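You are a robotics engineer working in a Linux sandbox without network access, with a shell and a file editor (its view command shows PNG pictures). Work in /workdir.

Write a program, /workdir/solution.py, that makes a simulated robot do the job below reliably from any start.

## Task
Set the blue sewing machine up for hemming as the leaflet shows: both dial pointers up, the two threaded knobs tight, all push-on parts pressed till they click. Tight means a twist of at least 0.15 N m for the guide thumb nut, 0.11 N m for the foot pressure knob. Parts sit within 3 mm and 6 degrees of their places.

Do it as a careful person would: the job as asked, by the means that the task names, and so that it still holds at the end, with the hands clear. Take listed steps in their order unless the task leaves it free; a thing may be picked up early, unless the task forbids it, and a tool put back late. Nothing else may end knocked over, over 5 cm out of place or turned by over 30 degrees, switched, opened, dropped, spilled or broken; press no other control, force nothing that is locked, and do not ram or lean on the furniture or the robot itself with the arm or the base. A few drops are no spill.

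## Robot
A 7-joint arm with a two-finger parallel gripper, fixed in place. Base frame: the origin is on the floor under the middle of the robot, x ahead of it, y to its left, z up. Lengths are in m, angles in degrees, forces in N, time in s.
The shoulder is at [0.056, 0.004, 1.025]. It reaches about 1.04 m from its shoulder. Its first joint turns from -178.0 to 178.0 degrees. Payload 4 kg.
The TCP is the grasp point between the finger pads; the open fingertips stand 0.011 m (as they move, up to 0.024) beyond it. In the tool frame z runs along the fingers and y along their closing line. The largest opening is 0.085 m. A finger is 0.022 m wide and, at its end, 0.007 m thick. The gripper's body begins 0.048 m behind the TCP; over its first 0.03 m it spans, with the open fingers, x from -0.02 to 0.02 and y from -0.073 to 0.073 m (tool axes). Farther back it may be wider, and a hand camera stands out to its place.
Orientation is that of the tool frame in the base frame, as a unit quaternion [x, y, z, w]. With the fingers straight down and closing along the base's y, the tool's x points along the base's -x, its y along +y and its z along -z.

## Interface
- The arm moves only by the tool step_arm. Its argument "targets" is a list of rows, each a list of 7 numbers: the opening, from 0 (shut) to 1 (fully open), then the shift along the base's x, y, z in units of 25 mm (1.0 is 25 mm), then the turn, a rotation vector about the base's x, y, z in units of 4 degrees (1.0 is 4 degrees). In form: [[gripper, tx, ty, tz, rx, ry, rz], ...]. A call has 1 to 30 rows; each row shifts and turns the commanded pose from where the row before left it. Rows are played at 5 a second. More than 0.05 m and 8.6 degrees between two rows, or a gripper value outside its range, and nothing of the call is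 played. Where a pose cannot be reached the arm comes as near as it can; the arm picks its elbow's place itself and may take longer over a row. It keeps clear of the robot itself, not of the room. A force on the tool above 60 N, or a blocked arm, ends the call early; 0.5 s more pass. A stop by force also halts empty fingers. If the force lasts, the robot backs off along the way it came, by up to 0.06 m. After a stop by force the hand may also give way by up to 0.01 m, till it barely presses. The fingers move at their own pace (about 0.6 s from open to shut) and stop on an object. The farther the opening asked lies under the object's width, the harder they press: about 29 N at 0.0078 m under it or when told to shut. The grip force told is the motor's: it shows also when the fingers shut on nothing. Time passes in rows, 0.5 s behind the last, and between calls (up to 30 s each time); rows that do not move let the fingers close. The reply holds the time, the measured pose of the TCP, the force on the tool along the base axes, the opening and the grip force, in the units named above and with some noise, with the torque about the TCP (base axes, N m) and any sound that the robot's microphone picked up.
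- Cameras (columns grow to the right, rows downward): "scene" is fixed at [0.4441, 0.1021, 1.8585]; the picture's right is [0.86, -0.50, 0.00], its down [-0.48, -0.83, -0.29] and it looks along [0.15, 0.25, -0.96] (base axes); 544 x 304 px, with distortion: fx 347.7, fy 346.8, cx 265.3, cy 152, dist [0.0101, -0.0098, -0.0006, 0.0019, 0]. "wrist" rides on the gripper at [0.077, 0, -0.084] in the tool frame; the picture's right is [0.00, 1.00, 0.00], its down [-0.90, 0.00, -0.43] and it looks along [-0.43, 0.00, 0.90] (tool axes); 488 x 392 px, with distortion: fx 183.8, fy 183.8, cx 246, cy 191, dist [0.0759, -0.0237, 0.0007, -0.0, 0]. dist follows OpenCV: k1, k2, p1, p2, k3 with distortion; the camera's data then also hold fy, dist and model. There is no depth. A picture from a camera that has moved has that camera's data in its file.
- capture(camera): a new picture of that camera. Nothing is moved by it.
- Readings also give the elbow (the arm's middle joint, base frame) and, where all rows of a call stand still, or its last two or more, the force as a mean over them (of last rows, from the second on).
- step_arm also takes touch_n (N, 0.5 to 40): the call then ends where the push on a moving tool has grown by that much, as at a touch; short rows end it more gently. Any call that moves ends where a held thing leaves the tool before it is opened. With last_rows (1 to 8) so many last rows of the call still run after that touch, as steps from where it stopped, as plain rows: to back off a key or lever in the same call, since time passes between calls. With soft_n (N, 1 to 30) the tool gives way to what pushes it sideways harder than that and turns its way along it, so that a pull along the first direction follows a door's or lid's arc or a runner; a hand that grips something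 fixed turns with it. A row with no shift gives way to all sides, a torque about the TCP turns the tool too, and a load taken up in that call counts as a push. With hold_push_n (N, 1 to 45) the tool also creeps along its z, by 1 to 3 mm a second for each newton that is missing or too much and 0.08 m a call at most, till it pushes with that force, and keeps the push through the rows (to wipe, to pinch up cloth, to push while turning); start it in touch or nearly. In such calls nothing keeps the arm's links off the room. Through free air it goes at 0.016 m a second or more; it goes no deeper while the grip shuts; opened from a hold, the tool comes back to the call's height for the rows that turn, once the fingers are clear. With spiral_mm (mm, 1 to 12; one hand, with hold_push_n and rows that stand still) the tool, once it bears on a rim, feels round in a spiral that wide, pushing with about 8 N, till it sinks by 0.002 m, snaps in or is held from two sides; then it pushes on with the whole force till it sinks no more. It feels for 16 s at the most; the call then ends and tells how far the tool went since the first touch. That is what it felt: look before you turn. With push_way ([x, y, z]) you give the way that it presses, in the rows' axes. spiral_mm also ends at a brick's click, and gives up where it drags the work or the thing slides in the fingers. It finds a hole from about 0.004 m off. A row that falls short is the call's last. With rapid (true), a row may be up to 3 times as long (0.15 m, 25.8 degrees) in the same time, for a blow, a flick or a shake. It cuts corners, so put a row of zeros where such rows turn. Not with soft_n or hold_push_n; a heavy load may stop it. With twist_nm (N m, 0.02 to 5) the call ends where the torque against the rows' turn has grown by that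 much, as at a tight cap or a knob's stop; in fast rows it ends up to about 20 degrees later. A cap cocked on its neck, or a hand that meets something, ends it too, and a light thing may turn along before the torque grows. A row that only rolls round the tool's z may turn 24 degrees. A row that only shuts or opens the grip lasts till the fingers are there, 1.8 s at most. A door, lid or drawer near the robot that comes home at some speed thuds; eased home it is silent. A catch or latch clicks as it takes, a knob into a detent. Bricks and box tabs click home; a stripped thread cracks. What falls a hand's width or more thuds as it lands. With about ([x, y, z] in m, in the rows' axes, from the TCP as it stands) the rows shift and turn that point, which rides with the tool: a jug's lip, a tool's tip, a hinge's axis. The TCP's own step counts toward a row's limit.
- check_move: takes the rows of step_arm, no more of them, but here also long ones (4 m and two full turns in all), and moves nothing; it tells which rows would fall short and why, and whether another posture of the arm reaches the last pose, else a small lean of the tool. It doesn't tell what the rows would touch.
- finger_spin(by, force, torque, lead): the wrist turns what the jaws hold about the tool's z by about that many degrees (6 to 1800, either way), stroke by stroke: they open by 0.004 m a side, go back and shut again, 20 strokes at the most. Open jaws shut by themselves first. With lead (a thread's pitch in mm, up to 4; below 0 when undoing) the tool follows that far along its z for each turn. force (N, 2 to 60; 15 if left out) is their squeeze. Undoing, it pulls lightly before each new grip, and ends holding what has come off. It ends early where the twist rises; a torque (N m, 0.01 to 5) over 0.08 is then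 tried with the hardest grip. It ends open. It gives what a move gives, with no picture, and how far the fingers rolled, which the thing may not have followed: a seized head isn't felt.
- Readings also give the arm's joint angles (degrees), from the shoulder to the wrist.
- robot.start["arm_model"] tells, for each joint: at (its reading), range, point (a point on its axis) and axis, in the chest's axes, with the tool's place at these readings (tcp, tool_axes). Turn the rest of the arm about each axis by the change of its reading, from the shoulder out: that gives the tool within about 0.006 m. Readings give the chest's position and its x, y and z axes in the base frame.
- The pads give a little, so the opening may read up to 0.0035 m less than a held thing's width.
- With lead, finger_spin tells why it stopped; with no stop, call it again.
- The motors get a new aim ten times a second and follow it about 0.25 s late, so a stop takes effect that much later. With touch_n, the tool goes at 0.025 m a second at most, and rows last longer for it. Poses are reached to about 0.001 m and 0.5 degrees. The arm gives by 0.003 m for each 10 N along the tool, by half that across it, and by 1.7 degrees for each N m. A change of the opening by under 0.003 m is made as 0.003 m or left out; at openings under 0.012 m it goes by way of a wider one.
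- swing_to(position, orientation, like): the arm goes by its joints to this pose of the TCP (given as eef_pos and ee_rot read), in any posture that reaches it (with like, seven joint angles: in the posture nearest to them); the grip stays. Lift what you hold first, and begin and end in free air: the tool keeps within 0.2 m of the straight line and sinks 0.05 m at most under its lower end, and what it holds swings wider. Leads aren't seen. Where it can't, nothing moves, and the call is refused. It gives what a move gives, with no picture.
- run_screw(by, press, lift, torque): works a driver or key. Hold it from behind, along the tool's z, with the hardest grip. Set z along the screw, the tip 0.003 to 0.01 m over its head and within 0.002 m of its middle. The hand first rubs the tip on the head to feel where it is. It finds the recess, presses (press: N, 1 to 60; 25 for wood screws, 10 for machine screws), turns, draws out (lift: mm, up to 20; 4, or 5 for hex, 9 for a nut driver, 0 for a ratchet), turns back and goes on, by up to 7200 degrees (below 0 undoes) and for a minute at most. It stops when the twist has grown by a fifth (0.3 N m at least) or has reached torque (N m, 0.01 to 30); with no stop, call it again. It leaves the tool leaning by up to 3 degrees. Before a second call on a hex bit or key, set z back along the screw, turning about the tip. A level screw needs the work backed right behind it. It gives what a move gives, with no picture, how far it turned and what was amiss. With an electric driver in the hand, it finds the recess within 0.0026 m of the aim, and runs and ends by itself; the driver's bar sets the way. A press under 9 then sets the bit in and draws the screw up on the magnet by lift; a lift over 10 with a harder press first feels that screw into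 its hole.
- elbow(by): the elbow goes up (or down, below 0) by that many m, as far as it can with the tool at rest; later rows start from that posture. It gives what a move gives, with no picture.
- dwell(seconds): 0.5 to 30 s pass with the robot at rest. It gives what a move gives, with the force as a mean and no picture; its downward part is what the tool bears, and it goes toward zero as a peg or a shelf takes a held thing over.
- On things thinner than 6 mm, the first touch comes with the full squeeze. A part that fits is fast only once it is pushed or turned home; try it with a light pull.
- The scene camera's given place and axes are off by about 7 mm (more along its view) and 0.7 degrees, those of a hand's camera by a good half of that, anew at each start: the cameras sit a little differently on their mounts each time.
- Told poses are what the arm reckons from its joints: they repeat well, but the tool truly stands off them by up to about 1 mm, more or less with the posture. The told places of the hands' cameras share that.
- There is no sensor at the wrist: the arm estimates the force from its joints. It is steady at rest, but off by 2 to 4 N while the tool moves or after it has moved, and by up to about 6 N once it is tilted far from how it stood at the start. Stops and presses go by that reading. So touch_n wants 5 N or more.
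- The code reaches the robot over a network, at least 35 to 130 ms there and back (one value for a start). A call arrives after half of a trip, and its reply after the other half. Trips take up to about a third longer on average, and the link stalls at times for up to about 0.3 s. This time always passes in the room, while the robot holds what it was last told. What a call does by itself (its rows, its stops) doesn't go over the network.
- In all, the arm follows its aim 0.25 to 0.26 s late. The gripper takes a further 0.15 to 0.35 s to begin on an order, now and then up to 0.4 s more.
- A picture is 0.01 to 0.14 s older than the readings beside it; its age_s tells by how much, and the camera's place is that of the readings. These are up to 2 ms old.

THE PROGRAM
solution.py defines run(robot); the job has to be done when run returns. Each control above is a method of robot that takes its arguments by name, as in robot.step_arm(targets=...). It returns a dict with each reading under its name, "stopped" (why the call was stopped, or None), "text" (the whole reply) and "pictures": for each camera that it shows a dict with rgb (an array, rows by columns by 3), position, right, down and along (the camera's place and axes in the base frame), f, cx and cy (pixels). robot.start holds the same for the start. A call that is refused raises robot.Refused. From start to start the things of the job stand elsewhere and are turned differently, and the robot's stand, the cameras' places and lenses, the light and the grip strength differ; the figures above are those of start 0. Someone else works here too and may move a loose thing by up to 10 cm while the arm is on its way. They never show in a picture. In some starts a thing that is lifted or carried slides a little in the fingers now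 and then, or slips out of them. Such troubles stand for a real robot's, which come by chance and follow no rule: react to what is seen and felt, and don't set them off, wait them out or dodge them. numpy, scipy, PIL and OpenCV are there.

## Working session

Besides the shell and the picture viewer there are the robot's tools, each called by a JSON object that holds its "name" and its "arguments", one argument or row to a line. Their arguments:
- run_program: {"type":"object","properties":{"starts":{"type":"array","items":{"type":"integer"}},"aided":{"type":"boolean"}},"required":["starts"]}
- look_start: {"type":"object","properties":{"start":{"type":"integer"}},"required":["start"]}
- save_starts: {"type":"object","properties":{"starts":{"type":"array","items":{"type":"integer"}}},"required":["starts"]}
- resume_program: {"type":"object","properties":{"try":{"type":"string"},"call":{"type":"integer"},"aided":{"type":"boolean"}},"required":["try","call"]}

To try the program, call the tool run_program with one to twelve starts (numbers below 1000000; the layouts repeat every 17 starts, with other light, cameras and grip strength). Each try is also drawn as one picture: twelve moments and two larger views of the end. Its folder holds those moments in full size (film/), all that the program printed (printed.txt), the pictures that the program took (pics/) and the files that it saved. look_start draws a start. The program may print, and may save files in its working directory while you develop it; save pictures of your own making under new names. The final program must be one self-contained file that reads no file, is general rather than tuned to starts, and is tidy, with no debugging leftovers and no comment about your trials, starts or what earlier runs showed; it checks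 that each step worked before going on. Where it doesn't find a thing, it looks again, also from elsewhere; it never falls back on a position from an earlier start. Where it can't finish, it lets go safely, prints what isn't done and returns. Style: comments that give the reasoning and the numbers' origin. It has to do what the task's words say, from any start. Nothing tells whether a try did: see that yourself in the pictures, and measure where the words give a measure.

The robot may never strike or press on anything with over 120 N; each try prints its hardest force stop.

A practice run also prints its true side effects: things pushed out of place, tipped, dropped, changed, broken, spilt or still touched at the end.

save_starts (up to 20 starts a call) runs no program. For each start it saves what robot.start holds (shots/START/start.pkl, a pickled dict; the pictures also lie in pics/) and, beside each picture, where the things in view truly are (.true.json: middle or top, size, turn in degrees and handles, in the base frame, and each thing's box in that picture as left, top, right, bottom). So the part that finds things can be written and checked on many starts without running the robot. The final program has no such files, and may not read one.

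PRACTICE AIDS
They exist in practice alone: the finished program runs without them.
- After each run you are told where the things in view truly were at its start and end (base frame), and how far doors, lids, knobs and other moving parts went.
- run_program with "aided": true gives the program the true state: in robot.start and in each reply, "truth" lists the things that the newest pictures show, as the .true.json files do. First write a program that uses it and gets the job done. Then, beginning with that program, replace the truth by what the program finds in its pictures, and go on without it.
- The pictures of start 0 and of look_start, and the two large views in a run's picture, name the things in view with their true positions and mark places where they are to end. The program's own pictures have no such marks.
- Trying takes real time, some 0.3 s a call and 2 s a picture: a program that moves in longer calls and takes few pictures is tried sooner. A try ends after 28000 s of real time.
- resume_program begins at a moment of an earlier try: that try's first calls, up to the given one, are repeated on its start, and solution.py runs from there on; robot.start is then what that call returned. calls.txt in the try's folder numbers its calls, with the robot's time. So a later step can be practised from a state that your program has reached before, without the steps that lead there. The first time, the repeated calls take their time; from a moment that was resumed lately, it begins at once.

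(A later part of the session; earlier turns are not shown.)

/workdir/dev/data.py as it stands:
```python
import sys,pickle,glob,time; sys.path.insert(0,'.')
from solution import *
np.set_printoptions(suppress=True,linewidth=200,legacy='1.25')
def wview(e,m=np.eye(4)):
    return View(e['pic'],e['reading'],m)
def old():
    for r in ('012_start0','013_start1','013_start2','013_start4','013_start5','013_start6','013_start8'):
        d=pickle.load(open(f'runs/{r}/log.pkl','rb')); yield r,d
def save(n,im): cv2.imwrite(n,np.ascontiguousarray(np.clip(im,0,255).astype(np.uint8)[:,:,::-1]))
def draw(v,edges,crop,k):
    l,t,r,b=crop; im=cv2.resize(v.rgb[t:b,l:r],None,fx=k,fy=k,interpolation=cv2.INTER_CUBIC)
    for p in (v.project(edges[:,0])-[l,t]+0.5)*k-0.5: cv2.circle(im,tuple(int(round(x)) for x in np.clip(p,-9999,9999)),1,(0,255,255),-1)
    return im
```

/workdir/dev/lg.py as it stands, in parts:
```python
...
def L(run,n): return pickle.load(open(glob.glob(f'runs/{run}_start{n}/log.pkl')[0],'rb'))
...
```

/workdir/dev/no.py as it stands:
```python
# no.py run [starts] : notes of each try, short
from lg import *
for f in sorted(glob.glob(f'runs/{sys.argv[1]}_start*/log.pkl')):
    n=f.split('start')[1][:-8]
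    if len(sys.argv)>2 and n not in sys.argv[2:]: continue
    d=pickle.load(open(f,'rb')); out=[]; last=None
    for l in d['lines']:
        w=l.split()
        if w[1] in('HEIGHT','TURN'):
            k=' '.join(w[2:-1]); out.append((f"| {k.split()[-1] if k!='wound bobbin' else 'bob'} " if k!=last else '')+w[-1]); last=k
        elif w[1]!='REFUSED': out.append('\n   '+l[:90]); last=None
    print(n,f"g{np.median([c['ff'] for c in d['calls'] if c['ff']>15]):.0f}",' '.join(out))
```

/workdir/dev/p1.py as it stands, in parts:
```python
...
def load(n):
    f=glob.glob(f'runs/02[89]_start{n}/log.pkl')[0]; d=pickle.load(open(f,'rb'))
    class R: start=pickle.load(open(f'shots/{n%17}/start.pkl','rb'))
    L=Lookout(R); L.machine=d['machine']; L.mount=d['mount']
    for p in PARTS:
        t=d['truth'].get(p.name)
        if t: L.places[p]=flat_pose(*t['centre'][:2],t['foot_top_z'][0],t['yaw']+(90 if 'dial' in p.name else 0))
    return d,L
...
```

{"name": "run_program", "arguments": {
  "starts": [46,47,48,49,50,52,53,54,55,57,58,61],
  "aided": true
}}

```text
start 46: the program ran to its end; ended at 568 s after 303 calls; force stops 0; side effects: none; picture: runs/035_start46/film.png
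truly, at the start (base frame, m): bobbin case middle [0.512, 0.524, 0.747], turned -163.0 degrees; wound bobbin middle [0.386, 0.307, 0.746], turned 92.0 degrees; hem guide middle [0.349, 0.405, 0.748], turned 92.0 degrees; top cover middle [0.348, 0.115, 0.746], turned -99.0 degrees; spool felt middle [0.574, 0.354, 0.754], turned -91.0 degrees; hemming thread spool middle [0.639, 0.176, 0.768], turned 81.0 degrees; bare steel bobbin middle [0.434, -0.144, 0.746], turned -4.0 degrees; bobbin cover middle [0.576, 0.42, 0.758], turned -91.0 degrees; guide thumb nut middle [0.468, 0.342, 0.745], turned 85.0 degrees; stitch dial middle [0.717, -0.101, 0.749], turned 57.0 degrees; length dial middle [0.346, -0.157, 0.749], turned 55.0 degrees; small handwheel middle [0.53, -0.081, 0.751], turned -56.0 degrees; foot pressure knob middle [0.338, 0.263, 0.749], turned -175.0 degrees; thread guide post middle [0.641, 0.424, 0.766], turned -91.0 degrees; tension wheel middle [0.408, -0.071, 0.747], turned 113.0 degrees; spool pin middle [0.639, 0.354, 0.791], turned -91.0 degrees
truly, at the end (base frame, m): bobbin case middle [0.512, 0.524, 0.747], turned -163.0 degrees; wound bobbin middle [0.386, 0.307, 0.746], turned 92.0 degrees; hem guide middle [0.349, 0.405, 0.748], turned 92.0 degrees; top cover middle [0.348, 0.115, 0.746], turned -99.0 degrees; spool felt middle [0.574, 0.354, 0.754], turned -91.0 degrees; hemming thread spool middle [0.639, 0.176, 0.768], turned 81.0 degrees; bare steel bobbin middle [0.434, -0.144, 0.746], turned -4.0 degrees; bobbin cover middle [0.576, 0.42, 0.758], turned -91.0 degrees; guide thumb nut middle [0.468, 0.342, 0.745], turned 85.0 degrees; stitch dial middle [0.717, -0.101, 0.749], turned 57.0 degrees; length dial middle [0.346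, -0.157, 0.749], turned 55.0 degrees; small handwheel middle [0.53, -0.081, 0.751], turned -56.0 degrees; foot pressure knob middle [0.338, 0.263, 0.749], turned -175.0 degrees; thread guide post middle [0.641, 0.424, 0.766], turned -91.0 degrees; tension wheel middle [0.408, -0.071, 0.747], turned 113.0 degrees; spool pin middle [0.639, 0.354, 0.791], turned -91.0 degrees
looking round: the sewing machine was not found
looking round: the sewing machine was not found
looking round: the sewing machine was not found
looking round: the sewing machine was not found
looking round: the sewing machine was not found
looking round: the sewing machine was not found
looking round: the sewing machine was not found
looking round: the sewing machine was not found
FAILED looking round
bobbin case elf.screens(part, seat[2, 3] + part.height), self.table)]
                 ~~~~~^^^^^^^^^^^^^^^^^^^^^^^^^^^^^^^^^^^^^^^^^^^^^^^^^^^^^^^^^^^^^^^^^^^^^^^^^^^^^
  File "solution.py", line 1215, in judge
    if strangeness(part, pose, views, solids, table) > 25:
       ~~~~~~~~~~~^^^^^^^^^^^^^^^^^^^^^^^^^^^^^^^^^^
  File "solution.py", line 1194, in strangeness
    full = table + usual + gains[:, None] * Z
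           ~~~~~~^~~~~~~
TypeError: unsupported operand type(s) for +: 'NoneType' and 'float'

start 47: the program ran to its end; ended at 3045 s after 1750 calls; force stops 0; side effects: hm length on the floor; picture: runs/035_start47/film.png
truly, at the start (base frame, m): bobbin case middle [0.395, 0.575, 0.747], turned 60.0 degrees; wound bobbin middle [0.436, 0.152, 0.746], turned 113.0 degrees; hem guide middle [0.213, 0.35, 0.748], turned 88.0 degrees; top cover middle [0.42, 0.078, 0.746], turned -48.0 degrees; spool felt middle [0.408, 0.331, 0.754], turned -45.0 degrees; hemming thread spool middle [0.609, -0.088, 0.768], turned -65.0 degrees; bare steel bobbin middle [0.647, -0.162, 0.746], turned 175.0 degrees; bobbin cover middle [0.362, 0.378, 0.758], turned -45.0 degrees; guide thumb nut middle [0.585, 0.485, 0.745], turned 74.0 degrees; stitch dial middle [0.669, -0.056, 0.749], turned -118.0 degrees; length dial middle [0.713, 0.013, 0.749], turned -155.0 degrees; small handwheel middle [0.774, 0.21, 0.751], turned -15.0 degrees; foot pressure knob middle [0.632, 0.358, 0.749], turned -21.0 degrees; thread guide post middle [0.405, 0.427, 0.766], turned -45.0 degrees; tension wheel middle [0.557, 0.035, 0.747], turned -15.0 degrees; spool pin middle [0.454, 0.378, 0.791], turned -45.0 degrees
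truly, at the end (base frame, m): hem guide middle [0.513, 0.199, 0.803], turned -45.0 degrees; top cover middle [0.619, 0.208, 0.951], turned -45.0 degrees; spool felt middle [0.636, 0.191, 0.963], turned 28.0 degrees; hemming thread spool middle [0.637, 0.191, 0.993], turned 132.0 degrees; bare steel bobbin middle [0.683, 0.145, 0.964], turned -57.0 degrees; bobbin cover middle [0.464, 0.252, 0.797], turned -45.0 degrees; guide thumb nut middle [0.513, 0.199, 0.809], turned 133.0 degrees; stitch dial middle [0.635, 0.116, 0.906], turned -45.0 degrees; small handwheel middle [0.707, 0.116, 0.906], turned -135.0 degrees; foot pressure knob middle [0.517, 0.306, 0.96], turned 174.0 degrees; thread guide post middle [0.555, 0.272, 0.966], turned 37.0 degrees; tension wheel middle [0.588, 0.239, 0.965], turned 27.0 degrees; spool cap middle [0.637, 0.191, 1.029], turned -78.0 degrees
bobbin case: it slipped out of the fingers
bobbin cover: it slipped out of the fingers
length dial: it slipped out of the fingers
length dial: it slipped out of the fingers
SKIP length dial
small handwheel: it slipped out of the fingers
top cover: it slipped out of the fingers
thread guide post: it slipped out of the fingers
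tension wheel: it slipped out of the fingers
bare steel bobbin: it slipped out of the fingers
spool felt: it sticks on its way down
hemming thread spool: it slipped out of the fingers
spool cap: it slipped out of the fingers
spool cap: it slipped out of the fingers
The machine is set up.

start 48: the program ran to its end; ended at 361 s after 157 calls; force stops 0; side effects: none; picture: runs/035_start48/film.png
truly, at the start (base frame, m): bobbin case middle [0.321, -0.377, 0.747], turned -8.0 degrees; wound bobbin middle [0.31, -0.306, 0.746], turned 146.0 degrees; hem guide middle [0.26, -0.179, 0.748], turned -2.0 degrees; top cover middle [0.249, -0.342, 0.746], turned -88.0 degrees; spool felt middle [0.336, -0.072, 0.754], turned -92.0 degrees; hemming thread spool middle [0.585, -0.551, 0.768], turned 54.0 degrees; bare steel bobbin middle [0.288, -0.617, 0.746], turned -103.0 degrees; bobbin cover middle [0.338, -0.006, 0.758], turned -92.0 degrees; guide thumb nut middle [0.338, -0.179, 0.745], turned -174.0 degrees; stitch dial middle [0.643, -0.328, 0.749], turned 85.0 degrees; length dial middle [0.37, -0.488, 0.749], turned 112.0 degrees; small handwheel middle [0.282, -0.546, 0.751], turned -86.0 degrees; foot pressure knob middle [0.576, -0.439, 0.749], turned -135.0 degrees; thread guide post middle [0.403, -0.003, 0.766], turned -92.0 degrees; tension wheel middle [0.5, -0.5, 0.747], turned -165.0 degrees; spool pin middle [0.401, -0.073, 0.791], turned -92.0 degrees
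truly, at the end (base frame, m): bobbin case middle [0.321, -0.377, 0.747], turned -8.0 degrees; wound bobbin middle [0.31, -0.306, 0.746], turned 146.0 degrees; hem guide middle [0.26, -0.179, 0.748], turned -2.0 degrees; top cover middle [0.249, -0.342, 0.746], turned -88.0 degrees; spool felt middle [0.336, -0.072, 0.754], turned -92.0 degrees; hemming thread spool middle [0.585, -0.551, 0.768], turned 54.0 degrees; bare steel bobbin middle [0.288, -0.617, 0.746], turned -103.0 degrees; bobbin cover middle [0.338, -0.006, 0.758], turned -92.0 degrees; guide thumb nut middle [0.338, -0.179, 0.745], turned -174.0 degrees; stitch dial middle [0.643, -0.328, 0.749], turned 85.0 degrees; length dial middle [0.37, -0.488, 0.749], turned 112.0 degrees; small handwheel middle [0.282, -0.546, 0.751], turned -86.0 degrees; foot pressure knob middle [0.576, -0.439, 0.749], turned -135.0 degrees; thread guide post middle [0.403, -0.003, 0.766], turned -92.0 degrees; tension wheel middle [0.5, -0.5, 0.747], turned -165.0 degrees; spool pin middle [0.401, -0.073, 0.791], turned -92.0 degrees
looking round: the sewing machine was not found
looking round: the sewing machine was not found
looking round: the sewing machine was not found
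looking round: the sewing machine was not found
looking round: the sewing machine was not found
looking round: the sewing machine was not found
looking round: the sewing machine was not found
looking round: the sewing machine was not found
FAILED looking round
bobbin case elf.screens(part, seat[2, 3] + part.height), self.table)]
                 ~~~~~^^^^^^^^^^^^^^^^^^^^^^^^^^^^^^^^^^^^^^^^^^^^^^^^^^^^^^^^^^^^^^^^^^^^^^^^^^^^^
  File "solution.py", line 1215, in judge
    if strangeness(part, pose, views, solids, table) > 25:
       ~~~~~~~~~~~^^^^^^^^^^^^^^^^^^^^^^^^^^^^^^^^^^
  File "solution.py", line 1194, in strangeness
    full = table + usual + gains[:, None] * Z
           ~~~~~~^~~~~~~
TypeError: unsupported operand type(s) for +: 'NoneType' and 'float'

start 49: the program ran to its end; ended at 2164 s after 1178 calls; force stops 7, the hardest at 60 N; side effects: hm nut is still touched; hm tension is still touched; picture: runs/035_start49/film.png
truly, at the start (base frame, m): bobbin case middle [0.442, 0.425, 0.747], turned 28.0 degrees; wound bobbin middle [0.654, 0.067, 0.746], turned -117.0 degrees; hem guide middle [0.37, 0.276, 0.748], turned -149.0 degrees; top cover middle [0.339, 0.054, 0.746], turned -79.0 degrees; spool felt middle [0.5, 0.258, 0.754], turned -87.0 degrees; hemming thread spool middle [0.662, -0.096, 0.768], turned -177.0 degrees; bare steel bobbin middle [0.46, -0.278, 0.746], turned 109.0 degrees; bobbin cover middle [0.497, 0.323, 0.758], turned -87.0 degrees; guide thumb nut middle [0.361, -0.182, 0.745], turned 24.0 degrees; stitch dial middle [0.729, -0.112, 0.749], turned 156.0 degrees; length dial middle [0.429, -0.193, 0.749], turned 1.0 degrees; small handwheel middle [0.516, -0.216, 0.751], turned -102.0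 degrees; foot pressure knob middle [0.31, -0.252, 0.749], turned 82.0 degrees; thread guide post middle [0.562, 0.331, 0.766], turned -87.0 degrees; tension wheel middle [0.361, -0.129, 0.747], turned -49.0 degrees; spool pin middle [0.565, 0.261, 0.791], turned -87.0 degrees
truly, at the end (base frame, m): hem guide middle [0.453, 0.08, 0.803], turned -90.0 degrees; top cover middle [0.535, 0.009, 0.951], turned -90.0 degrees; spool felt middle [0.5, 0.257, 0.754], turned -87.0 degrees; hemming thread spool middle [0.662, -0.096, 0.768], turned -177.0 degrees; bare steel bobbin middle [0.46, -0.278, 0.746], turned 109.0 degrees; bobbin cover middle [0.456, 0.15, 0.797], turned 90.0 degrees; guide thumb nut middle [0.454, 0.078, 0.809], turned -79.0 degrees; stitch dial middle [0.481, -0.067, 0.906], turned -90.0 degrees; length dial middle [0.481, -0.067, 0.838], turned -90.0 degrees; small handwheel middle [0.532, -0.118, 0.906], turned -180.0 degrees; foot pressure knob middle [0.532, 0.151, 0.96], turned -8.0 degrees; thread guide post middle [0.535, 0.1, 0.966], turned 108.0 degrees; spool pin middle [0.565, 0.261, 0.791], turned -87.0 degrees; spool cap middle [0.671, -0.016, 0.747], turned 112.0 degrees; pin rack middle [0.523, 0.294, 0.749], turned -87.0 degrees
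n: there is no free way for the arm
bare steel bobbin: there is no free way for the arm
bare steel bobbin: there is no free way for the arm
bare steel bobbin: there is no free way for the arm
bare steel bobbin: there is no free way for the arm
bare steel bobbin: there is no free way for the arm
bare steel bobbin: there is no free way for the arm
bare steel bobbin: there is no free way for the arm
FAILED bare steel bobbin
spool pin: there is no free way for the arm
spool pin: there is no free way for the arm
spool pin: there is no free way for the arm
spool pin: there is no free way for the arm
spool pin: there is no free way for the arm
spool pin: there is no free way for the arm
spool pin: there is no free way for the arm
spool pin: there is no free way for the arm
FAILED spool pin
spool felt: there is no free way for the arm
spool felt: there is no free way for the arm
spool felt: there is no free way for the arm
spool felt: there is no free way for the arm
spool felt: there is no free way for the arm
spool felt: there is no free way for the arm
spool felt: there is no free way for the arm
spool felt: there is no free way for the arm
FAILED spool felt
hemming thread spool: there is no free way for the arm
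hemming thread spool: there is no free way for the arm
hemming thread spool: there is no free way for the arm
hemming thread spool: there is no free way for the arm
hemming thread spool: there is no free way for the arm
hemming thread spool: there is no free way for the arm
hemming thread spool: there is no free way for the arm
hemming thread spool: there is no free way for the arm
FAILED hemming thread spool
spool cap: there is no free way for the arm
spool cap: there is no free way for the arm
spool cap: there is no free way for the arm
spool cap: there is no free way for the arm
spool cap: there is no free way for the arm
spool cap: there is no free way for the arm
spool cap: there is no free way for the arm
spool cap: there is no free way for the arm
FAILED spool cap
taking the hand away: there is no free way for the arm
taking the hand away: there is no free way for the arm
taking the hand away: there is no free way for the arm
taking the hand away: there is no free way for the arm
taking the hand away: there is no free way for the arm
taking the hand away: there is no free way for the arm
taking the hand away: there is no free way for the arm
taking the hand away: there is no free way for the arm
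FAILED taking the hand away
The machine is set up.

start 50: the program ran to its end; ended at 3455 s after 2025 calls; force stops 0; side effects: hm post on the floor; picture: runs/035_start50/film.png
truly, at the start (base frame, m): bobbin case middle [0.565, 0.425, 0.747], turned -134.0 degrees; wound bobbin middle [0.221, 0.43, 0.746], turned -20.0 degrees; hem guide middle [0.187, 0.314, 0.748], turned 143.0 degrees; top cover middle [0.392, 0.183, 0.746], turned -53.0 degrees; spool felt middle [0.382, 0.401, 0.754], turned -48.0 degrees; hemming thread spool middle [0.486, 0.065, 0.768], turned 14.0 degrees; bare steel bobbin middle [0.608, 0.058, 0.746], turned 100.0 degrees; bobbin cover middle [0.338, 0.45, 0.758], turned -48.0 degrees; guide thumb nut middle [0.239, 0.249, 0.745], turned 67.0 degrees; stitch dial middle [0.65, 0.337, 0.749], turned -179.0 degrees; length dial middle [0.755, 0.272, 0.749], turned 105.0 degrees; small handwheel middle [0.846, 0.148, 0.751], turned -49.0 degrees; foot pressure knob middle [0.682, 0.081, 0.749], turned 7.0 degrees; thread guide post middle [0.383, 0.497, 0.766], turned -48.0 degrees; tension wheel middle [0.686, -0.043, 0.747], turned 154.0 degrees; spool pin middle [0.429, 0.445, 0.791], turned -48.0 degrees
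truly, at the end (base frame, m): hem guide middle [0.477, 0.235, 0.803], turned -45.0 degrees; top cover middle [0.584, 0.243, 0.951], turned -45.0 degrees; spool felt middle [0.381, 0.401, 0.754], turned -48.0 degrees; hemming thread spool middle [0.601, 0.226, 0.985], turned -167.0 degrees; bare steel bobbin middle [0.647, 0.18, 0.964], turned 111.0 degrees; bobbin cover middle [0.429, 0.287, 0.797], turned 135.0 degrees; guide thumb nut middle [0.478, 0.235, 0.809], turned -122.0 degrees; stitch dial middle [0.6, 0.151, 0.906], turned -45.0 degrees; length dial middle [0.6, 0.151, 0.838], turned -45.0 degrees; small handwheel middle [0.672, 0.151, 0.906], turned -135.0 degrees; foot pressure knob middle [0.482, 0.342, 0.96], turned -101.0 degrees; tension wheel middle [0.553, 0.274, 0.965], turned 117.0 degrees; spool pin middle [0.347, 0.452, 0.755], turned 64.0 degrees; spool cap middle [0.601, 0.225, 1.02], turned 28.0 degrees
wound bobbin: the fingers did not get hold of it
bobbin cover: it slipped out of the fingers
hem guide: it slipped out of the fingers
guide thumb nut: it slipped out of the fingers
guide thumb nut: it slipped out of the fingers
stitch dial: it slipped out of the fingers
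thread guide post: it slipped out of the fingers
thread guide post: the fingers did not get hold of it
thread guide post: it was not where it had been seen
SKIP thread guide post
tension wheel: it slipped out of the fingers
bare steel bobbin: it slipped out of the fingers
spool pin: the hand fell short of its pose
spool pin: the hand met something on its way
spool pin: the hand met something on its way
spool pin: the hand met something on its way
spool pin: the hand met something on its way
spool pin: the hand met something on its way
spool pin: the hand met something on its way
spool pin: the hand met something on its way
FAILED spool pin
spool felt: the hand met something on its way
spool felt: the hand met something on its way
spool felt: the hand met something on its way
spool felt: the hand met something on its way
spool felt: the hand met something on its way
spool felt: the hand met something on its way
spool felt: the hand met something on its way
spool felt: it slipped out of the fingers
FAILED spool felt
spool cap: the fingertips do not feel it in its place
spool cap: the fingertips do not feel it in its place
SKIP spool cap
The machine is set up.

start 52: the program ran to its end; ended at 3021 s after 1631 calls; force stops 0; side effects: none; picture: runs/035_start52/film.png
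truly, at the start (base frame, m): bobbin case middle [0.272, 0.641, 0.747], turned -111.0 degrees; hem guide middle [0.061, 0.329, 0.748], turned 165.0 degrees; top cover middle [0.288, 0.307, 0.746], turned -3.0 degrees; spool felt middle [0.12, 0.492, 0.754], turned -12.0 degrees; hemming thread spool middle [0.551, 0.577, 0.768], turned -22.0 degrees; bare steel bobbin middle [0.683, 0.282, 0.746], turned 56.0 degrees; bobbin cover middle [0.056, 0.506, 0.758], turned -12.0 degrees; guide thumb nut middle [0.454, 0.36, 0.745], turned -141.0 degrees; stitch dial middle [0.581, 0.459, 0.749], turned 73.0 degrees; length dial middle [0.675, 0.444, 0.749], turned 116.0 degrees; small handwheel middle [0.583, 0.664, 0.751], turned -126.0 degrees; foot pressure knob middle [0.356, 0.376, 0.749], turned 166.0 degrees; thread guide post middle [0.064, 0.57, 0.766], turned -12.0 degrees; tension wheel middle [0.538, 0.385, 0.747], turned 67.0 degrees; spool pin middle [0.132, 0.556, 0.791], turned -12.0 degrees; spool cap middle [0.58, 0.293, 0.747], turned -7.0 degrees
truly, at the end (base frame, m): bobbin case middle [0.249, 0.456, 0.783], turned 35.0 degrees; wound bobbin middle [0.25, 0.457, 0.784], turned -28.0 degrees; hem guide middle [0.321, 0.454, 0.803], turned 0.0 degrees; top cover middle [0.392, 0.535, 0.951], turned 0.0 degrees; spool felt middle [0.415, 0.535, 0.963], turned -116.0 degrees; hemming thread spool middle [0.415, 0.535, 0.993], turned -172.0 degrees; bare steel bobbin middle [0.48, 0.535, 0.964], turned 111.0 degrees; bobbin cover middle [0.022, 0.491, 0.753], turned -108.0 degrees; guide thumb nut middle [0.322, 0.454, 0.809], turned -126.0 degrees; stitch dial middle [0.468, 0.481, 0.906], turned 0.0 degrees; length dial middle [0.468, 0.481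, 0.838], turned 0.0 degrees; small handwheel middle [0.518, 0.532, 0.906], turned -90.0 degrees; foot pressure knob middle [0.249, 0.532, 0.96], turned 76.0 degrees; thread guide post middle [0.3, 0.535, 0.966], turned -12.0 degrees; tension wheel middle [0.347, 0.535, 0.965], turned -22.0 degrees; spool cap middle [0.415, 0.535, 1.029], turned 92.0 degrees
bobbin cover: it slipped out of the fingers
bobbin cover: the hand cannot get at it
bobbin cover: the hand cannot get at it
bobbin cover: the hand cannot get at it
bobbin cover: the hand cannot get at it
bobbin cover: the fingertips do not feel it in its place
bobbin cover: the fingertips do not feel it in its place
bobbin cover: the fingertips do not feel it in its place
FAILED bobbin cover
length dial: it slipped out of the fingers
small handwheel: it slipped out of the fingers
bare steel bobbin: it slipped out of the fingers
spool pin: it slipped out of the fingers
spool pin: the hand cannot get at it
spool pin: the fingers did not get hold of it
spool pin: the fingertips do not feel it in its place
spool cap: it slipped out of the fingers
The machine is set up.

start 53: the program ran to its end; ended at 290 s after 119 calls; force stops 0; side effects: none; picture: runs/035_start53/film.png
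truly, at the start (base frame, m): bobbin case middle [0.676, -0.115, 0.747], turned 28.0 degrees; wound bobbin middle [0.265, -0.351, 0.746], turned 118.0 degrees; hem guide middle [0.536, -0.086, 0.748], turned -107.0 degrees; top cover middle [0.202, -0.288, 0.746], turned -133.0 degrees; hemming thread spool middle [0.288, -0.68, 0.768], turned -70.0 degrees; bare steel bobbin middle [0.191, -0.53, 0.746], turned -46.0 degrees; bobbin cover middle [0.619, -0.245, 0.758], turned -113.0 degrees; guide thumb nut middle [0.31, -0.15, 0.745], turned 120.0 degrees; stitch dial middle [0.279, -0.585, 0.749], turned -37.0 degrees; length dial middle [0.105, -0.58, 0.749], turned 4.0 degrees; small handwheel middle [0.483, -0.543, 0.751], turned -65.0 degrees; foot pressure knob middle [0.122, -0.492, 0.749], turned 117.0 degrees; thread guide post middle [0.681, -0.266, 0.766], turned -113.0 degrees; tension wheel middle [0.31, -0.296, 0.747], turned -70.0 degrees; spool pin middle [0.653, -0.331, 0.791], turned -113.0 degrees
truly, at the end (base frame, m): bobbin case middle [0.676, -0.115, 0.747], turned 28.0 degrees; wound bobbin middle [0.265, -0.351, 0.746], turned 118.0 degrees; hem guide middle [0.536, -0.086, 0.748], turned -107.0 degrees; top cover middle [0.202, -0.288, 0.746], turned -133.0 degrees; hemming thread spool middle [0.288, -0.68, 0.768], turned -70.0 degrees; bare steel bobbin middle [0.191, -0.53, 0.746], turned -46.0 degrees; bobbin cover middle [0.619, -0.245, 0.758], turned -113.0 degrees; guide thumb nut middle [0.31, -0.15, 0.745], turned 120.0 degrees; stitch dial middle [0.279, -0.585, 0.749], turned -37.0 degrees; length dial middle [0.105, -0.58, 0.749], turned 4.0 degrees; small handwheel middle [0.483, -0.543, 0.751], turned -65.0 degrees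; foot pressure knob middle [0.122, -0.492, 0.749], turned 117.0 degrees; thread guide post middle [0.681, -0.266, 0.766], turned -113.0 degrees; tension wheel middle [0.31, -0.296, 0.747], turned -70.0 degrees; spool pin middle [0.653, -0.331, 0.791], turned -113.0 degrees
looking round: the sewing machine was not found
looking round: the sewing machine was not found
looking round: the sewing machine was not found
looking round: the sewing machine was not found
looking round: the sewing machine was not found
looking round: the sewing machine was not found
looking round: the sewing machine was not found
looking round: the sewing machine was not found
FAILED looking round
bobbin case ^^^^^^^
  File "solution.py", line 2111, in fit
    try: super().fit(p)
         ~~~~~~~~~~~^^^
  File "solution.py", line 2026, in fit
    self.search(part)
    ~~~~~~~~~~~^^^^^^
  File "solution.py", line 2136, in g
    try: return f(s,*a,**k)
                ~^^^^^^^^^^
  File "solution.py", line 1507, in search
    where, views = self.last_seen.get(part, self.machine[:3, 3]), []
                                            ~~~~~~~~~~~~^^^^^^^
TypeError: 'NoneType' object is not subscriptable

start 54: the program ran to its end; ended at 5784 s after 2600 calls; force stops 0; side effects: none; picture: runs/035_start54/film.png
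truly, at the start (base frame, m): bobbin case middle [0.31, 0.59, 0.747], turned 103.0 degrees; wound bobbin middle [0.671, 0.384, 0.746], turned -95.0 degrees; hem guide middle [0.247, 0.33, 0.748], turned -177.0 degrees; top cover middle [0.442, 0.152, 0.746], turned -45.0 degrees; spool felt middle [0.396, 0.41, 0.754], turned -25.0 degrees; hemming thread spool middle [0.576, 0.067, 0.768], turned -87.0 degrees; bare steel bobbin middle [0.584, 0.001, 0.746], turned 144.0 degrees; bobbin cover middle [0.336, 0.438, 0.758], turned -25.0 degrees; guide thumb nut middle [0.402, 0.103, 0.745], turned -134.0 degrees; stitch dial middle [0.85, 0.134, 0.749], turned 105.0 degrees; length dial middle [0.693, 0.025, 0.749], turned -65.0 degrees; small handwheel middle [0.803, 0.308, 0.751], turned 106.0 degrees; foot pressure knob middle [0.375, 0.288, 0.749], turned -31.0 degrees; thread guide post middle [0.359, 0.499, 0.766], turned -25.0 degrees; tension wheel middle [0.735, 0.071, 0.747], turned -157.0 degrees; spool pin middle [0.423, 0.469, 0.791], turned -25.0 degrees
truly, at the end (base frame, m): bobbin case middle [0.464, 0.322, 0.783], turned 57.0 degrees; wound bobbin middle [0.464, 0.322, 0.784], turned 23.0 degrees; hem guide middle [0.512, 0.271, 0.803], turned -44.0 degrees; top cover middle [0.62, 0.278, 0.951], turned -45.0 degrees; spool felt middle [0.636, 0.262, 0.963], turned -101.0 degrees; hemming thread spool middle [0.637, 0.263, 0.993], turned 133.0 degrees; bare steel bobbin middle [0.682, 0.216, 0.964], turned -35.0 degrees; bobbin cover middle [0.335, 0.438, 0.758], turned -25.0 degrees; guide thumb nut middle [0.513, 0.27, 0.809], turned 106.0 degrees; stitch dial middle [0.635, 0.186, 0.906], turned -45.0 degrees; length dial middle [0.635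, 0.186, 0.838], turned -45.0 degrees; small handwheel middle [0.707, 0.187, 0.906], turned -135.0 degrees; foot pressure knob middle [0.517, 0.377, 0.96], turned -93.0 degrees; thread guide post middle [0.419, 0.534, 0.748], turned 24.0 degrees; tension wheel middle [0.588, 0.31, 0.965], turned -97.0 degrees; spool cap middle [0.636, 0.263, 1.029], turned 69.0 degrees
bobbin cover: it slipped out of the fingers
bobbin cover: the hand cannot get at it
bobbin cover: it slipped out of the fingers
bobbin cover: the hand cannot get at it
bobbin cover: the hand cannot get at it
bobbin cover: the hand cannot get at it
bobbin cover: the hand cannot get at it
bobbin cover: the hand cannot get at it
FAILED bobbin cover
hem guide: it slipped out of the fingers
stitch dial: it slipped out of the fingers
stitch dial: it slipped out of the fingers
small handwheel: it slipped out of the fingers
foot pressure knob: it slipped out of the fingers
foot pressure knob: it slipped out of the fingers
thread guide post: it slipped out of the fingers
SKIP thread guide post
tension wheel: it slipped out of the fingers
hemming thread spool: it has shifted
The machine is set up.

start 55: the program ran to its end; ended at 2937 s after 1659 calls; force stops 0; side effects: none; picture: runs/035_start55/film.png
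truly, at the start (base frame, m): bobbin case middle [0.357, 0.036, 0.747], turned -74.0 degrees; wound bobbin middle [0.705, 0.084, 0.746], turned 3.0 degrees; hem guide middle [0.372, -0.049, 0.748], turned 32.0 degrees; top cover middle [0.37, -0.305, 0.746], turned -90.0 degrees; spool felt middle [0.618, -0.098, 0.754], turned -111.0 degrees; hemming thread spool middle [0.406, -0.552, 0.768], turned 69.0 degrees; bare steel bobbin middle [0.31, -0.557, 0.746], turned 123.0 degrees; bobbin cover middle [0.642, -0.036, 0.758], turned -111.0 degrees; guide thumb nut middle [0.537, 0.075, 0.745], turned 44.0 degrees; stitch dial middle [0.489, -0.549, 0.749], turned 83.0 degrees; length dial middle [0.57, -0.58, 0.749], turned 72.0 degrees; small handwheel middle [0.703, -0.485, 0.751], turned 142.0 degrees; foot pressure knob middle [0.431, -0.337, 0.749], turned -24.0 degrees; thread guide post middle [0.704, -0.055, 0.766], turned -111.0 degrees; tension wheel middle [0.383, -0.456, 0.747], turned 70.0 degrees; spool pin middle [0.679, -0.12, 0.791], turned -111.0 degrees
truly, at the end (base frame, m): hem guide middle [0.504, -0.271, 0.803], turned -90.0 degrees; top cover middle [0.585, -0.341, 0.951], turned -90.0 degrees; spool felt middle [0.585, -0.365, 0.963], turned -6.0 degrees; hemming thread spool middle [0.585, -0.365, 0.993], turned -170.0 degrees; bare steel bobbin middle [0.585, -0.43, 0.964], turned 41.0 degrees; bobbin cover middle [0.506, -0.2, 0.797], turned -90.0 degrees; guide thumb nut middle [0.504, -0.272, 0.809], turned 148.0 degrees; stitch dial middle [0.531, -0.417, 0.906], turned -90.0 degrees; length dial middle [0.531, -0.418, 0.838], turned -90.0 degrees; small handwheel middle [0.582, -0.468, 0.906], turned 0.0 degrees; foot pressure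 knob middle [0.582, -0.199, 0.96], turned -166.0 degrees; thread guide post middle [0.585, -0.25, 0.966], turned -11.0 degrees; tension wheel middle [0.585, -0.297, 0.965], turned 85.0 degrees; spool cap middle [0.584, -0.365, 1.029], turned 132.0 degrees
hem guide: it slipped out of the fingers
small handwheel: it slipped out of the fingers
small handwheel: the hand cannot get at it
foot pressure knob: it slipped out of the fingers
foot pressure knob: it has shifted
foot pressure knob: it has shifted
thread guide post: it slipped out of the fingers
bare steel bobbin: it slipped out of the fingers
The machine is set up.

start 57: the program ran to its end; ended at 2051 s after 1085 calls; force stops 0; side effects: none; picture: runs/035_start57/film.png
truly, at the start (base frame, m): bobbin case middle [0.274, 0.448, 0.747], turned 118.0 degrees; wound bobbin middle [0.681, 0.261, 0.746], turned -21.0 degrees; hem guide middle [0.431, 0.646, 0.748], turned 38.0 degrees; top cover middle [0.31, 0.237, 0.746], turned 80.0 degrees; spool felt middle [0.495, 0.468, 0.754], turned -108.0 degrees; hemming thread spool middle [0.69, 0.042, 0.768], turned 95.0 degrees; bare steel bobbin middle [0.587, 0.006, 0.746], turned -147.0 degrees; bobbin cover middle [0.515, 0.531, 0.758], turned -108.0 degrees; guide thumb nut middle [0.639, 0.342, 0.745], turned 153.0 degrees; stitch dial middle [0.486, 0.014, 0.749], turned 146.0 degrees; length dial middle [0.352, 0.029, 0.749], turned -136.0 degrees; small handwheel middle [0.437, -0.071, 0.751], turned -43.0 degrees; foot pressure knob middle [0.339, -0.036, 0.749], turned 170.0 degrees; thread guide post middle [0.578, 0.516, 0.766], turned -108.0 degrees; tension wheel middle [0.389, 0.148, 0.747], turned 107.0 degrees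; spool pin middle [0.557, 0.449, 0.791], turned -108.0 degrees
truly, at the end (base frame, m): hem guide middle [0.453, 0.28, 0.803], turned -90.0 degrees; top cover middle [0.534, 0.209, 0.951], turned -90.0 degrees; spool felt middle [0.536, 0.185, 0.963], turned -106.0 degrees; hemming thread spool middle [0.535, 0.185, 0.993], turned -56.0 degrees; bare steel bobbin middle [0.535, 0.12, 0.964], turned 64.0 degrees; bobbin cover middle [0.456, 0.35, 0.797], turned -90.0 degrees; guide thumb nut middle [0.454, 0.278, 0.809], turned 3.0 degrees; stitch dial middle [0.481, 0.133, 0.906], turned -90.0 degrees; small handwheel middle [0.532, 0.082, 0.906], turned -180.0 degrees; foot pressure knob middle [0.532, 0.351, 0.96], turned -70.0 degrees; thread guide post middle [0.535, 0.3, 0.966], turned -108.0 degrees; tension wheel middle [0.535, 0.253, 0.965], turned 16.0 degrees; spool cap middle [0.535, 0.185, 1.029], turned -134.0 degrees
bobbin case: it slipped out of the fingers
bobbin cover: it slipped out of the fingers
hem guide: it slipped out of the fingers
stitch dial: the fingers did not get hold of it
spool pin: it slipped out of the fingers
spool pin: the hand cannot get at it
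hemming thread spool: it slipped out of the fingers
spool cap: it slipped out of the fingers
The machine is set up.

start 58: the program ran to its end; ended at 4575 s after 2523 calls; force stops 0; side effects: hm post on the floor; hm spool on the floor; picture: runs/035_start58/film.png
truly, at the start (base frame, m): bobbin case middle [0.484, 0.52, 0.747], turned 119.0 degrees; wound bobbin middle [0.162, 0.487, 0.746], turned 167.0 degrees; hem guide middle [0.203, 0.309, 0.748], turned 153.0 degrees; top cover middle [0.406, 0.183, 0.746], turned -45.0 degrees; spool felt middle [0.309, 0.464, 0.754], turned -38.0 degrees; hemming thread spool middle [0.71, 0.284, 0.768], turned 80.0 degrees; bare steel bobbin middle [0.493, 0.019, 0.746], turned -33.0 degrees; bobbin cover middle [0.257, 0.505, 0.758], turned -38.0 degrees; guide thumb nut middle [0.165, 0.565, 0.745], turned 51.0 degrees; stitch dial middle [0.63, 0.393, 0.749], turned 70.0 degrees; length dial middle [0.673, 0.202, 0.749], turned 150.0 degrees; small handwheel middle [0.532, 0.075, 0.751], turned 38.0 degrees; foot pressure knob middle [0.61, 0.023, 0.749], turned -5.0 degrees; thread guide post middle [0.293, 0.559, 0.766], turned -38.0 degrees; tension wheel middle [0.608, 0.156, 0.747], turned 153.0 degrees; spool pin middle [0.348, 0.516, 0.791], turned -38.0 degrees
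truly, at the end (base frame, m): hem guide middle [0.406, 0.306, 0.803], turned -45.0 degrees; top cover middle [0.513, 0.314, 0.951], turned -45.0 degrees; spool felt middle [0.53, 0.297, 0.963], turned -115.0 degrees; hemming thread spool middle [0.263, -1.048, 0.016], turned 168.0 degrees; bare steel bobbin middle [0.576, 0.251, 0.964], turned -33.0 degrees; bobbin cover middle [0.358, 0.358, 0.797], turned -45.0 degrees; guide thumb nut middle [0.407, 0.305, 0.809], turned 171.0 degrees; stitch dial middle [0.529, 0.222, 0.906], turned -45.0 degrees; length dial middle [0.529, 0.222, 0.838], turned -45.0 degrees; small handwheel middle [0.601, 0.222, 0.906], turned -135.0 degrees; foot pressure knob middle [0.43, 0.423, 0.958], turned -59.0 degrees; thread guide post middle [0.25, -0.137, 0.008], turned -37.0 degrees; tension wheel middle [0.482, 0.345, 0.965], turned 48.0 degrees; spool pin middle [0.53, 0.297, 0.991], turned 75.0 degrees; spool cap middle [0.53, 0.298, 1.029], turned 123.0 degrees
wound bobbin: it slipped out of the fingers
wound bobbin: the fingers did not get hold of it
wound bobbin: the fingers did not get hold of it
wound bobbin: the fingers did not get hold of it
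SKIP wound bobbin
bobbin cover: it slipped out of the fingers
hem guide: it slipped out of the fingers
foot pressure knob: it slipped out of the fingers
foot pressure knob: the hand cannot get at it
foot pressure knob: it slipped out of the fingers
foot pressure knob: the hand cannot get at it
foot pressure knob: the hand cannot get at it
foot pressure knob: the hand cannot get at it
foot pressure knob: it has shifted
thread guide post: it slipped out of the fingers
thread guide post: it was not where it had been seen
thread guide post: the hand cannot get at it
SKIP thread guide post
hemming thread spool: it slipped out of the fingers
hemming thread spool: the hand cannot get at it
hemming thread spool: the hand cannot get at it
hemming thread spool: the hand cannot get at it
hemming thread spool: the hand cannot get at it
hemming thread spool: the hand cannot get at it
hemming thread spool: it slipped out of the fingers
SKIP hemming thread spool
spool cap: it slipped out of the fingers
The machine is set up.

start 61: the program ran to its end; ended at 5036 s after 2929 calls; force stops 0; side effects: none; picture: runs/035_start61/film.png
truly, at the start (base frame, m): bobbin case middle [0.088, 0.564, 0.747], turned 23.0 degrees; wound bobbin middle [0.23, 0.834, 0.746], turned -99.0 degrees; hem guide middle [0.058, 0.742, 0.748], turned -74.0 degrees; top cover middle [0.264, 0.419, 0.746], turned -27.0 degrees; spool felt middle [0.199, 0.603, 0.754], turned -28.0 degrees; hemming thread spool middle [0.508, 0.606, 0.768], turned 4.0 degrees; bare steel bobbin middle [0.593, 0.442, 0.746], turned 121.0 degrees; bobbin cover middle [0.141, 0.634, 0.758], turned -28.0 degrees; guide thumb nut middle [0.125, 0.515, 0.745], turned -48.0 degrees; stitch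 dial middle [0.527, 0.388, 0.751], turned 138.0 degrees; length dial middle [0.44, 0.209, 0.749], turned -92.0 degrees; small handwheel middle [0.629, 0.378, 0.751], turned -67.0 degrees; foot pressure knob middle [0.424, 0.321, 0.749], turned -126.0 degrees; thread guide post middle [0.167, 0.694, 0.766], turned -28.0 degrees; tension wheel middle [0.601, 0.543, 0.747], turned -64.0 degrees; spool pin middle [0.229, 0.661, 0.791], turned -28.0 degrees
truly, at the end (base frame, m): hem guide middle [0.335, 0.519, 0.803], turned -45.0 degrees; top cover middle [0.443, 0.526, 0.951], turned -45.0 degrees; spool felt middle [0.46, 0.509, 0.963], turned -18.0 degrees; hemming thread spool middle [0.46, 0.509, 0.993], turned -163.0 degrees; bobbin cover middle [0.287, 0.57, 0.797], turned -45.0 degrees; guide thumb nut middle [0.337, 0.518, 0.809], turned 26.0 degrees; stitch dial middle [0.458, 0.434, 0.906], turned -45.0 degrees; length dial middle [0.442, 0.426, 0.817], turned -112.0 degrees; small handwheel middle [0.53, 0.434, 0.906], turned -135.0 degrees; foot pressure knob middle [0.34, 0.624, 0.96], turned 115.0 degrees; thread guide post middle [0.378, 0.59, 0.966], turned 50.0 degrees; tension wheel middle [0.412, 0.557, 0.965], turned -155.0 degrees; spool cap middle [0.639, 0.493, 0.747], turned -152.0 degrees
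hem guide: it slipped out of the fingers
length dial: it slipped out of the fingers
length dial: it does not go home
length dial: the hand cannot get at it
length dial: the hand cannot get at it
SKIP length dial
foot pressure knob: it slipped out of the fingers
thread guide post: it slipped out of the fingers
bare steel bobbin: it slipped out of the fingers
bare steel bobbin: it was not where it had been seen
bare steel bobbin: the hand cannot get at it
bare steel bobbin: the fingers met something above it
bare steel bobbin: it was not where it had been seen
bare steel bobbin: it was not where it had been seen
bare steel bobbin: it has shifted
bare steel bobbin: the hand cannot get at it
FAILED bare steel bobbin
spool felt: it slipped out of the fingers
spool cap: the fingers met something above it
spool cap: the fingers met something above it
spool cap: the hand cannot get at it
spool cap: the fingers met something above it
spool cap: the fingers met something above it
spool cap: the fingers did not get hold of it
spool cap: the hand cannot get at it
SKIP spool cap
The machine is set up.
```

```bash
cd /workdir && export OMP_NUM_THREADS=1 OPENBLAS_NUM_THREADS=1; cat > dev/m1.py <<'E'
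from lg import *
T=[]
for n in sys.argv[2:]:
    d=L(sys.argv[1],n); P=sorted(glob.glob(f'runs/{sys.argv[1]}_start{n}/pics/*.png')); print(n,len(P),len(d['log']),[l for l in d['lines']][:3])
    S=[p for p in P if 'scene' in p]; import json
    for p in S[:3]:
        j=json.load(open(p[:-4]+'.json')); j['rgb']=cv2.imread(p)[:,:,::-1]
        if n==sys.argv[2] and p==S[0]: print({k:v for k,v in j.items() if k!='rgb'})
        T.append(cv2.resize(j['rgb'],(400,224)))
save('v/a.png',np.vstack([np.hstack(T[k:k+3]) for k in range(0,len(T),3)]))
E
python3 dev/m1.py 035 46 48 53
```

```text
46 69 35 []
{'position': [0.314, 0.4096, 1.8864], 'right': [-0.769, -0.6393, 0.0], 'down': [-0.6178, 0.7431, -0.257], 'along': [0.1643, -0.1976, -0.9664], 'f': 294.9, 'cx': 265.3, 'cy': 152.0, 'fy': 294.1, 'dist': [0.0101, -0.0098, -0.0006, 0.0019, 0], 'model': 'radial', 'age_s': 0.117}
48 39 5 ['348 REFUSED swing_to it found no way there; nothing moved']
53 34 0 []
```

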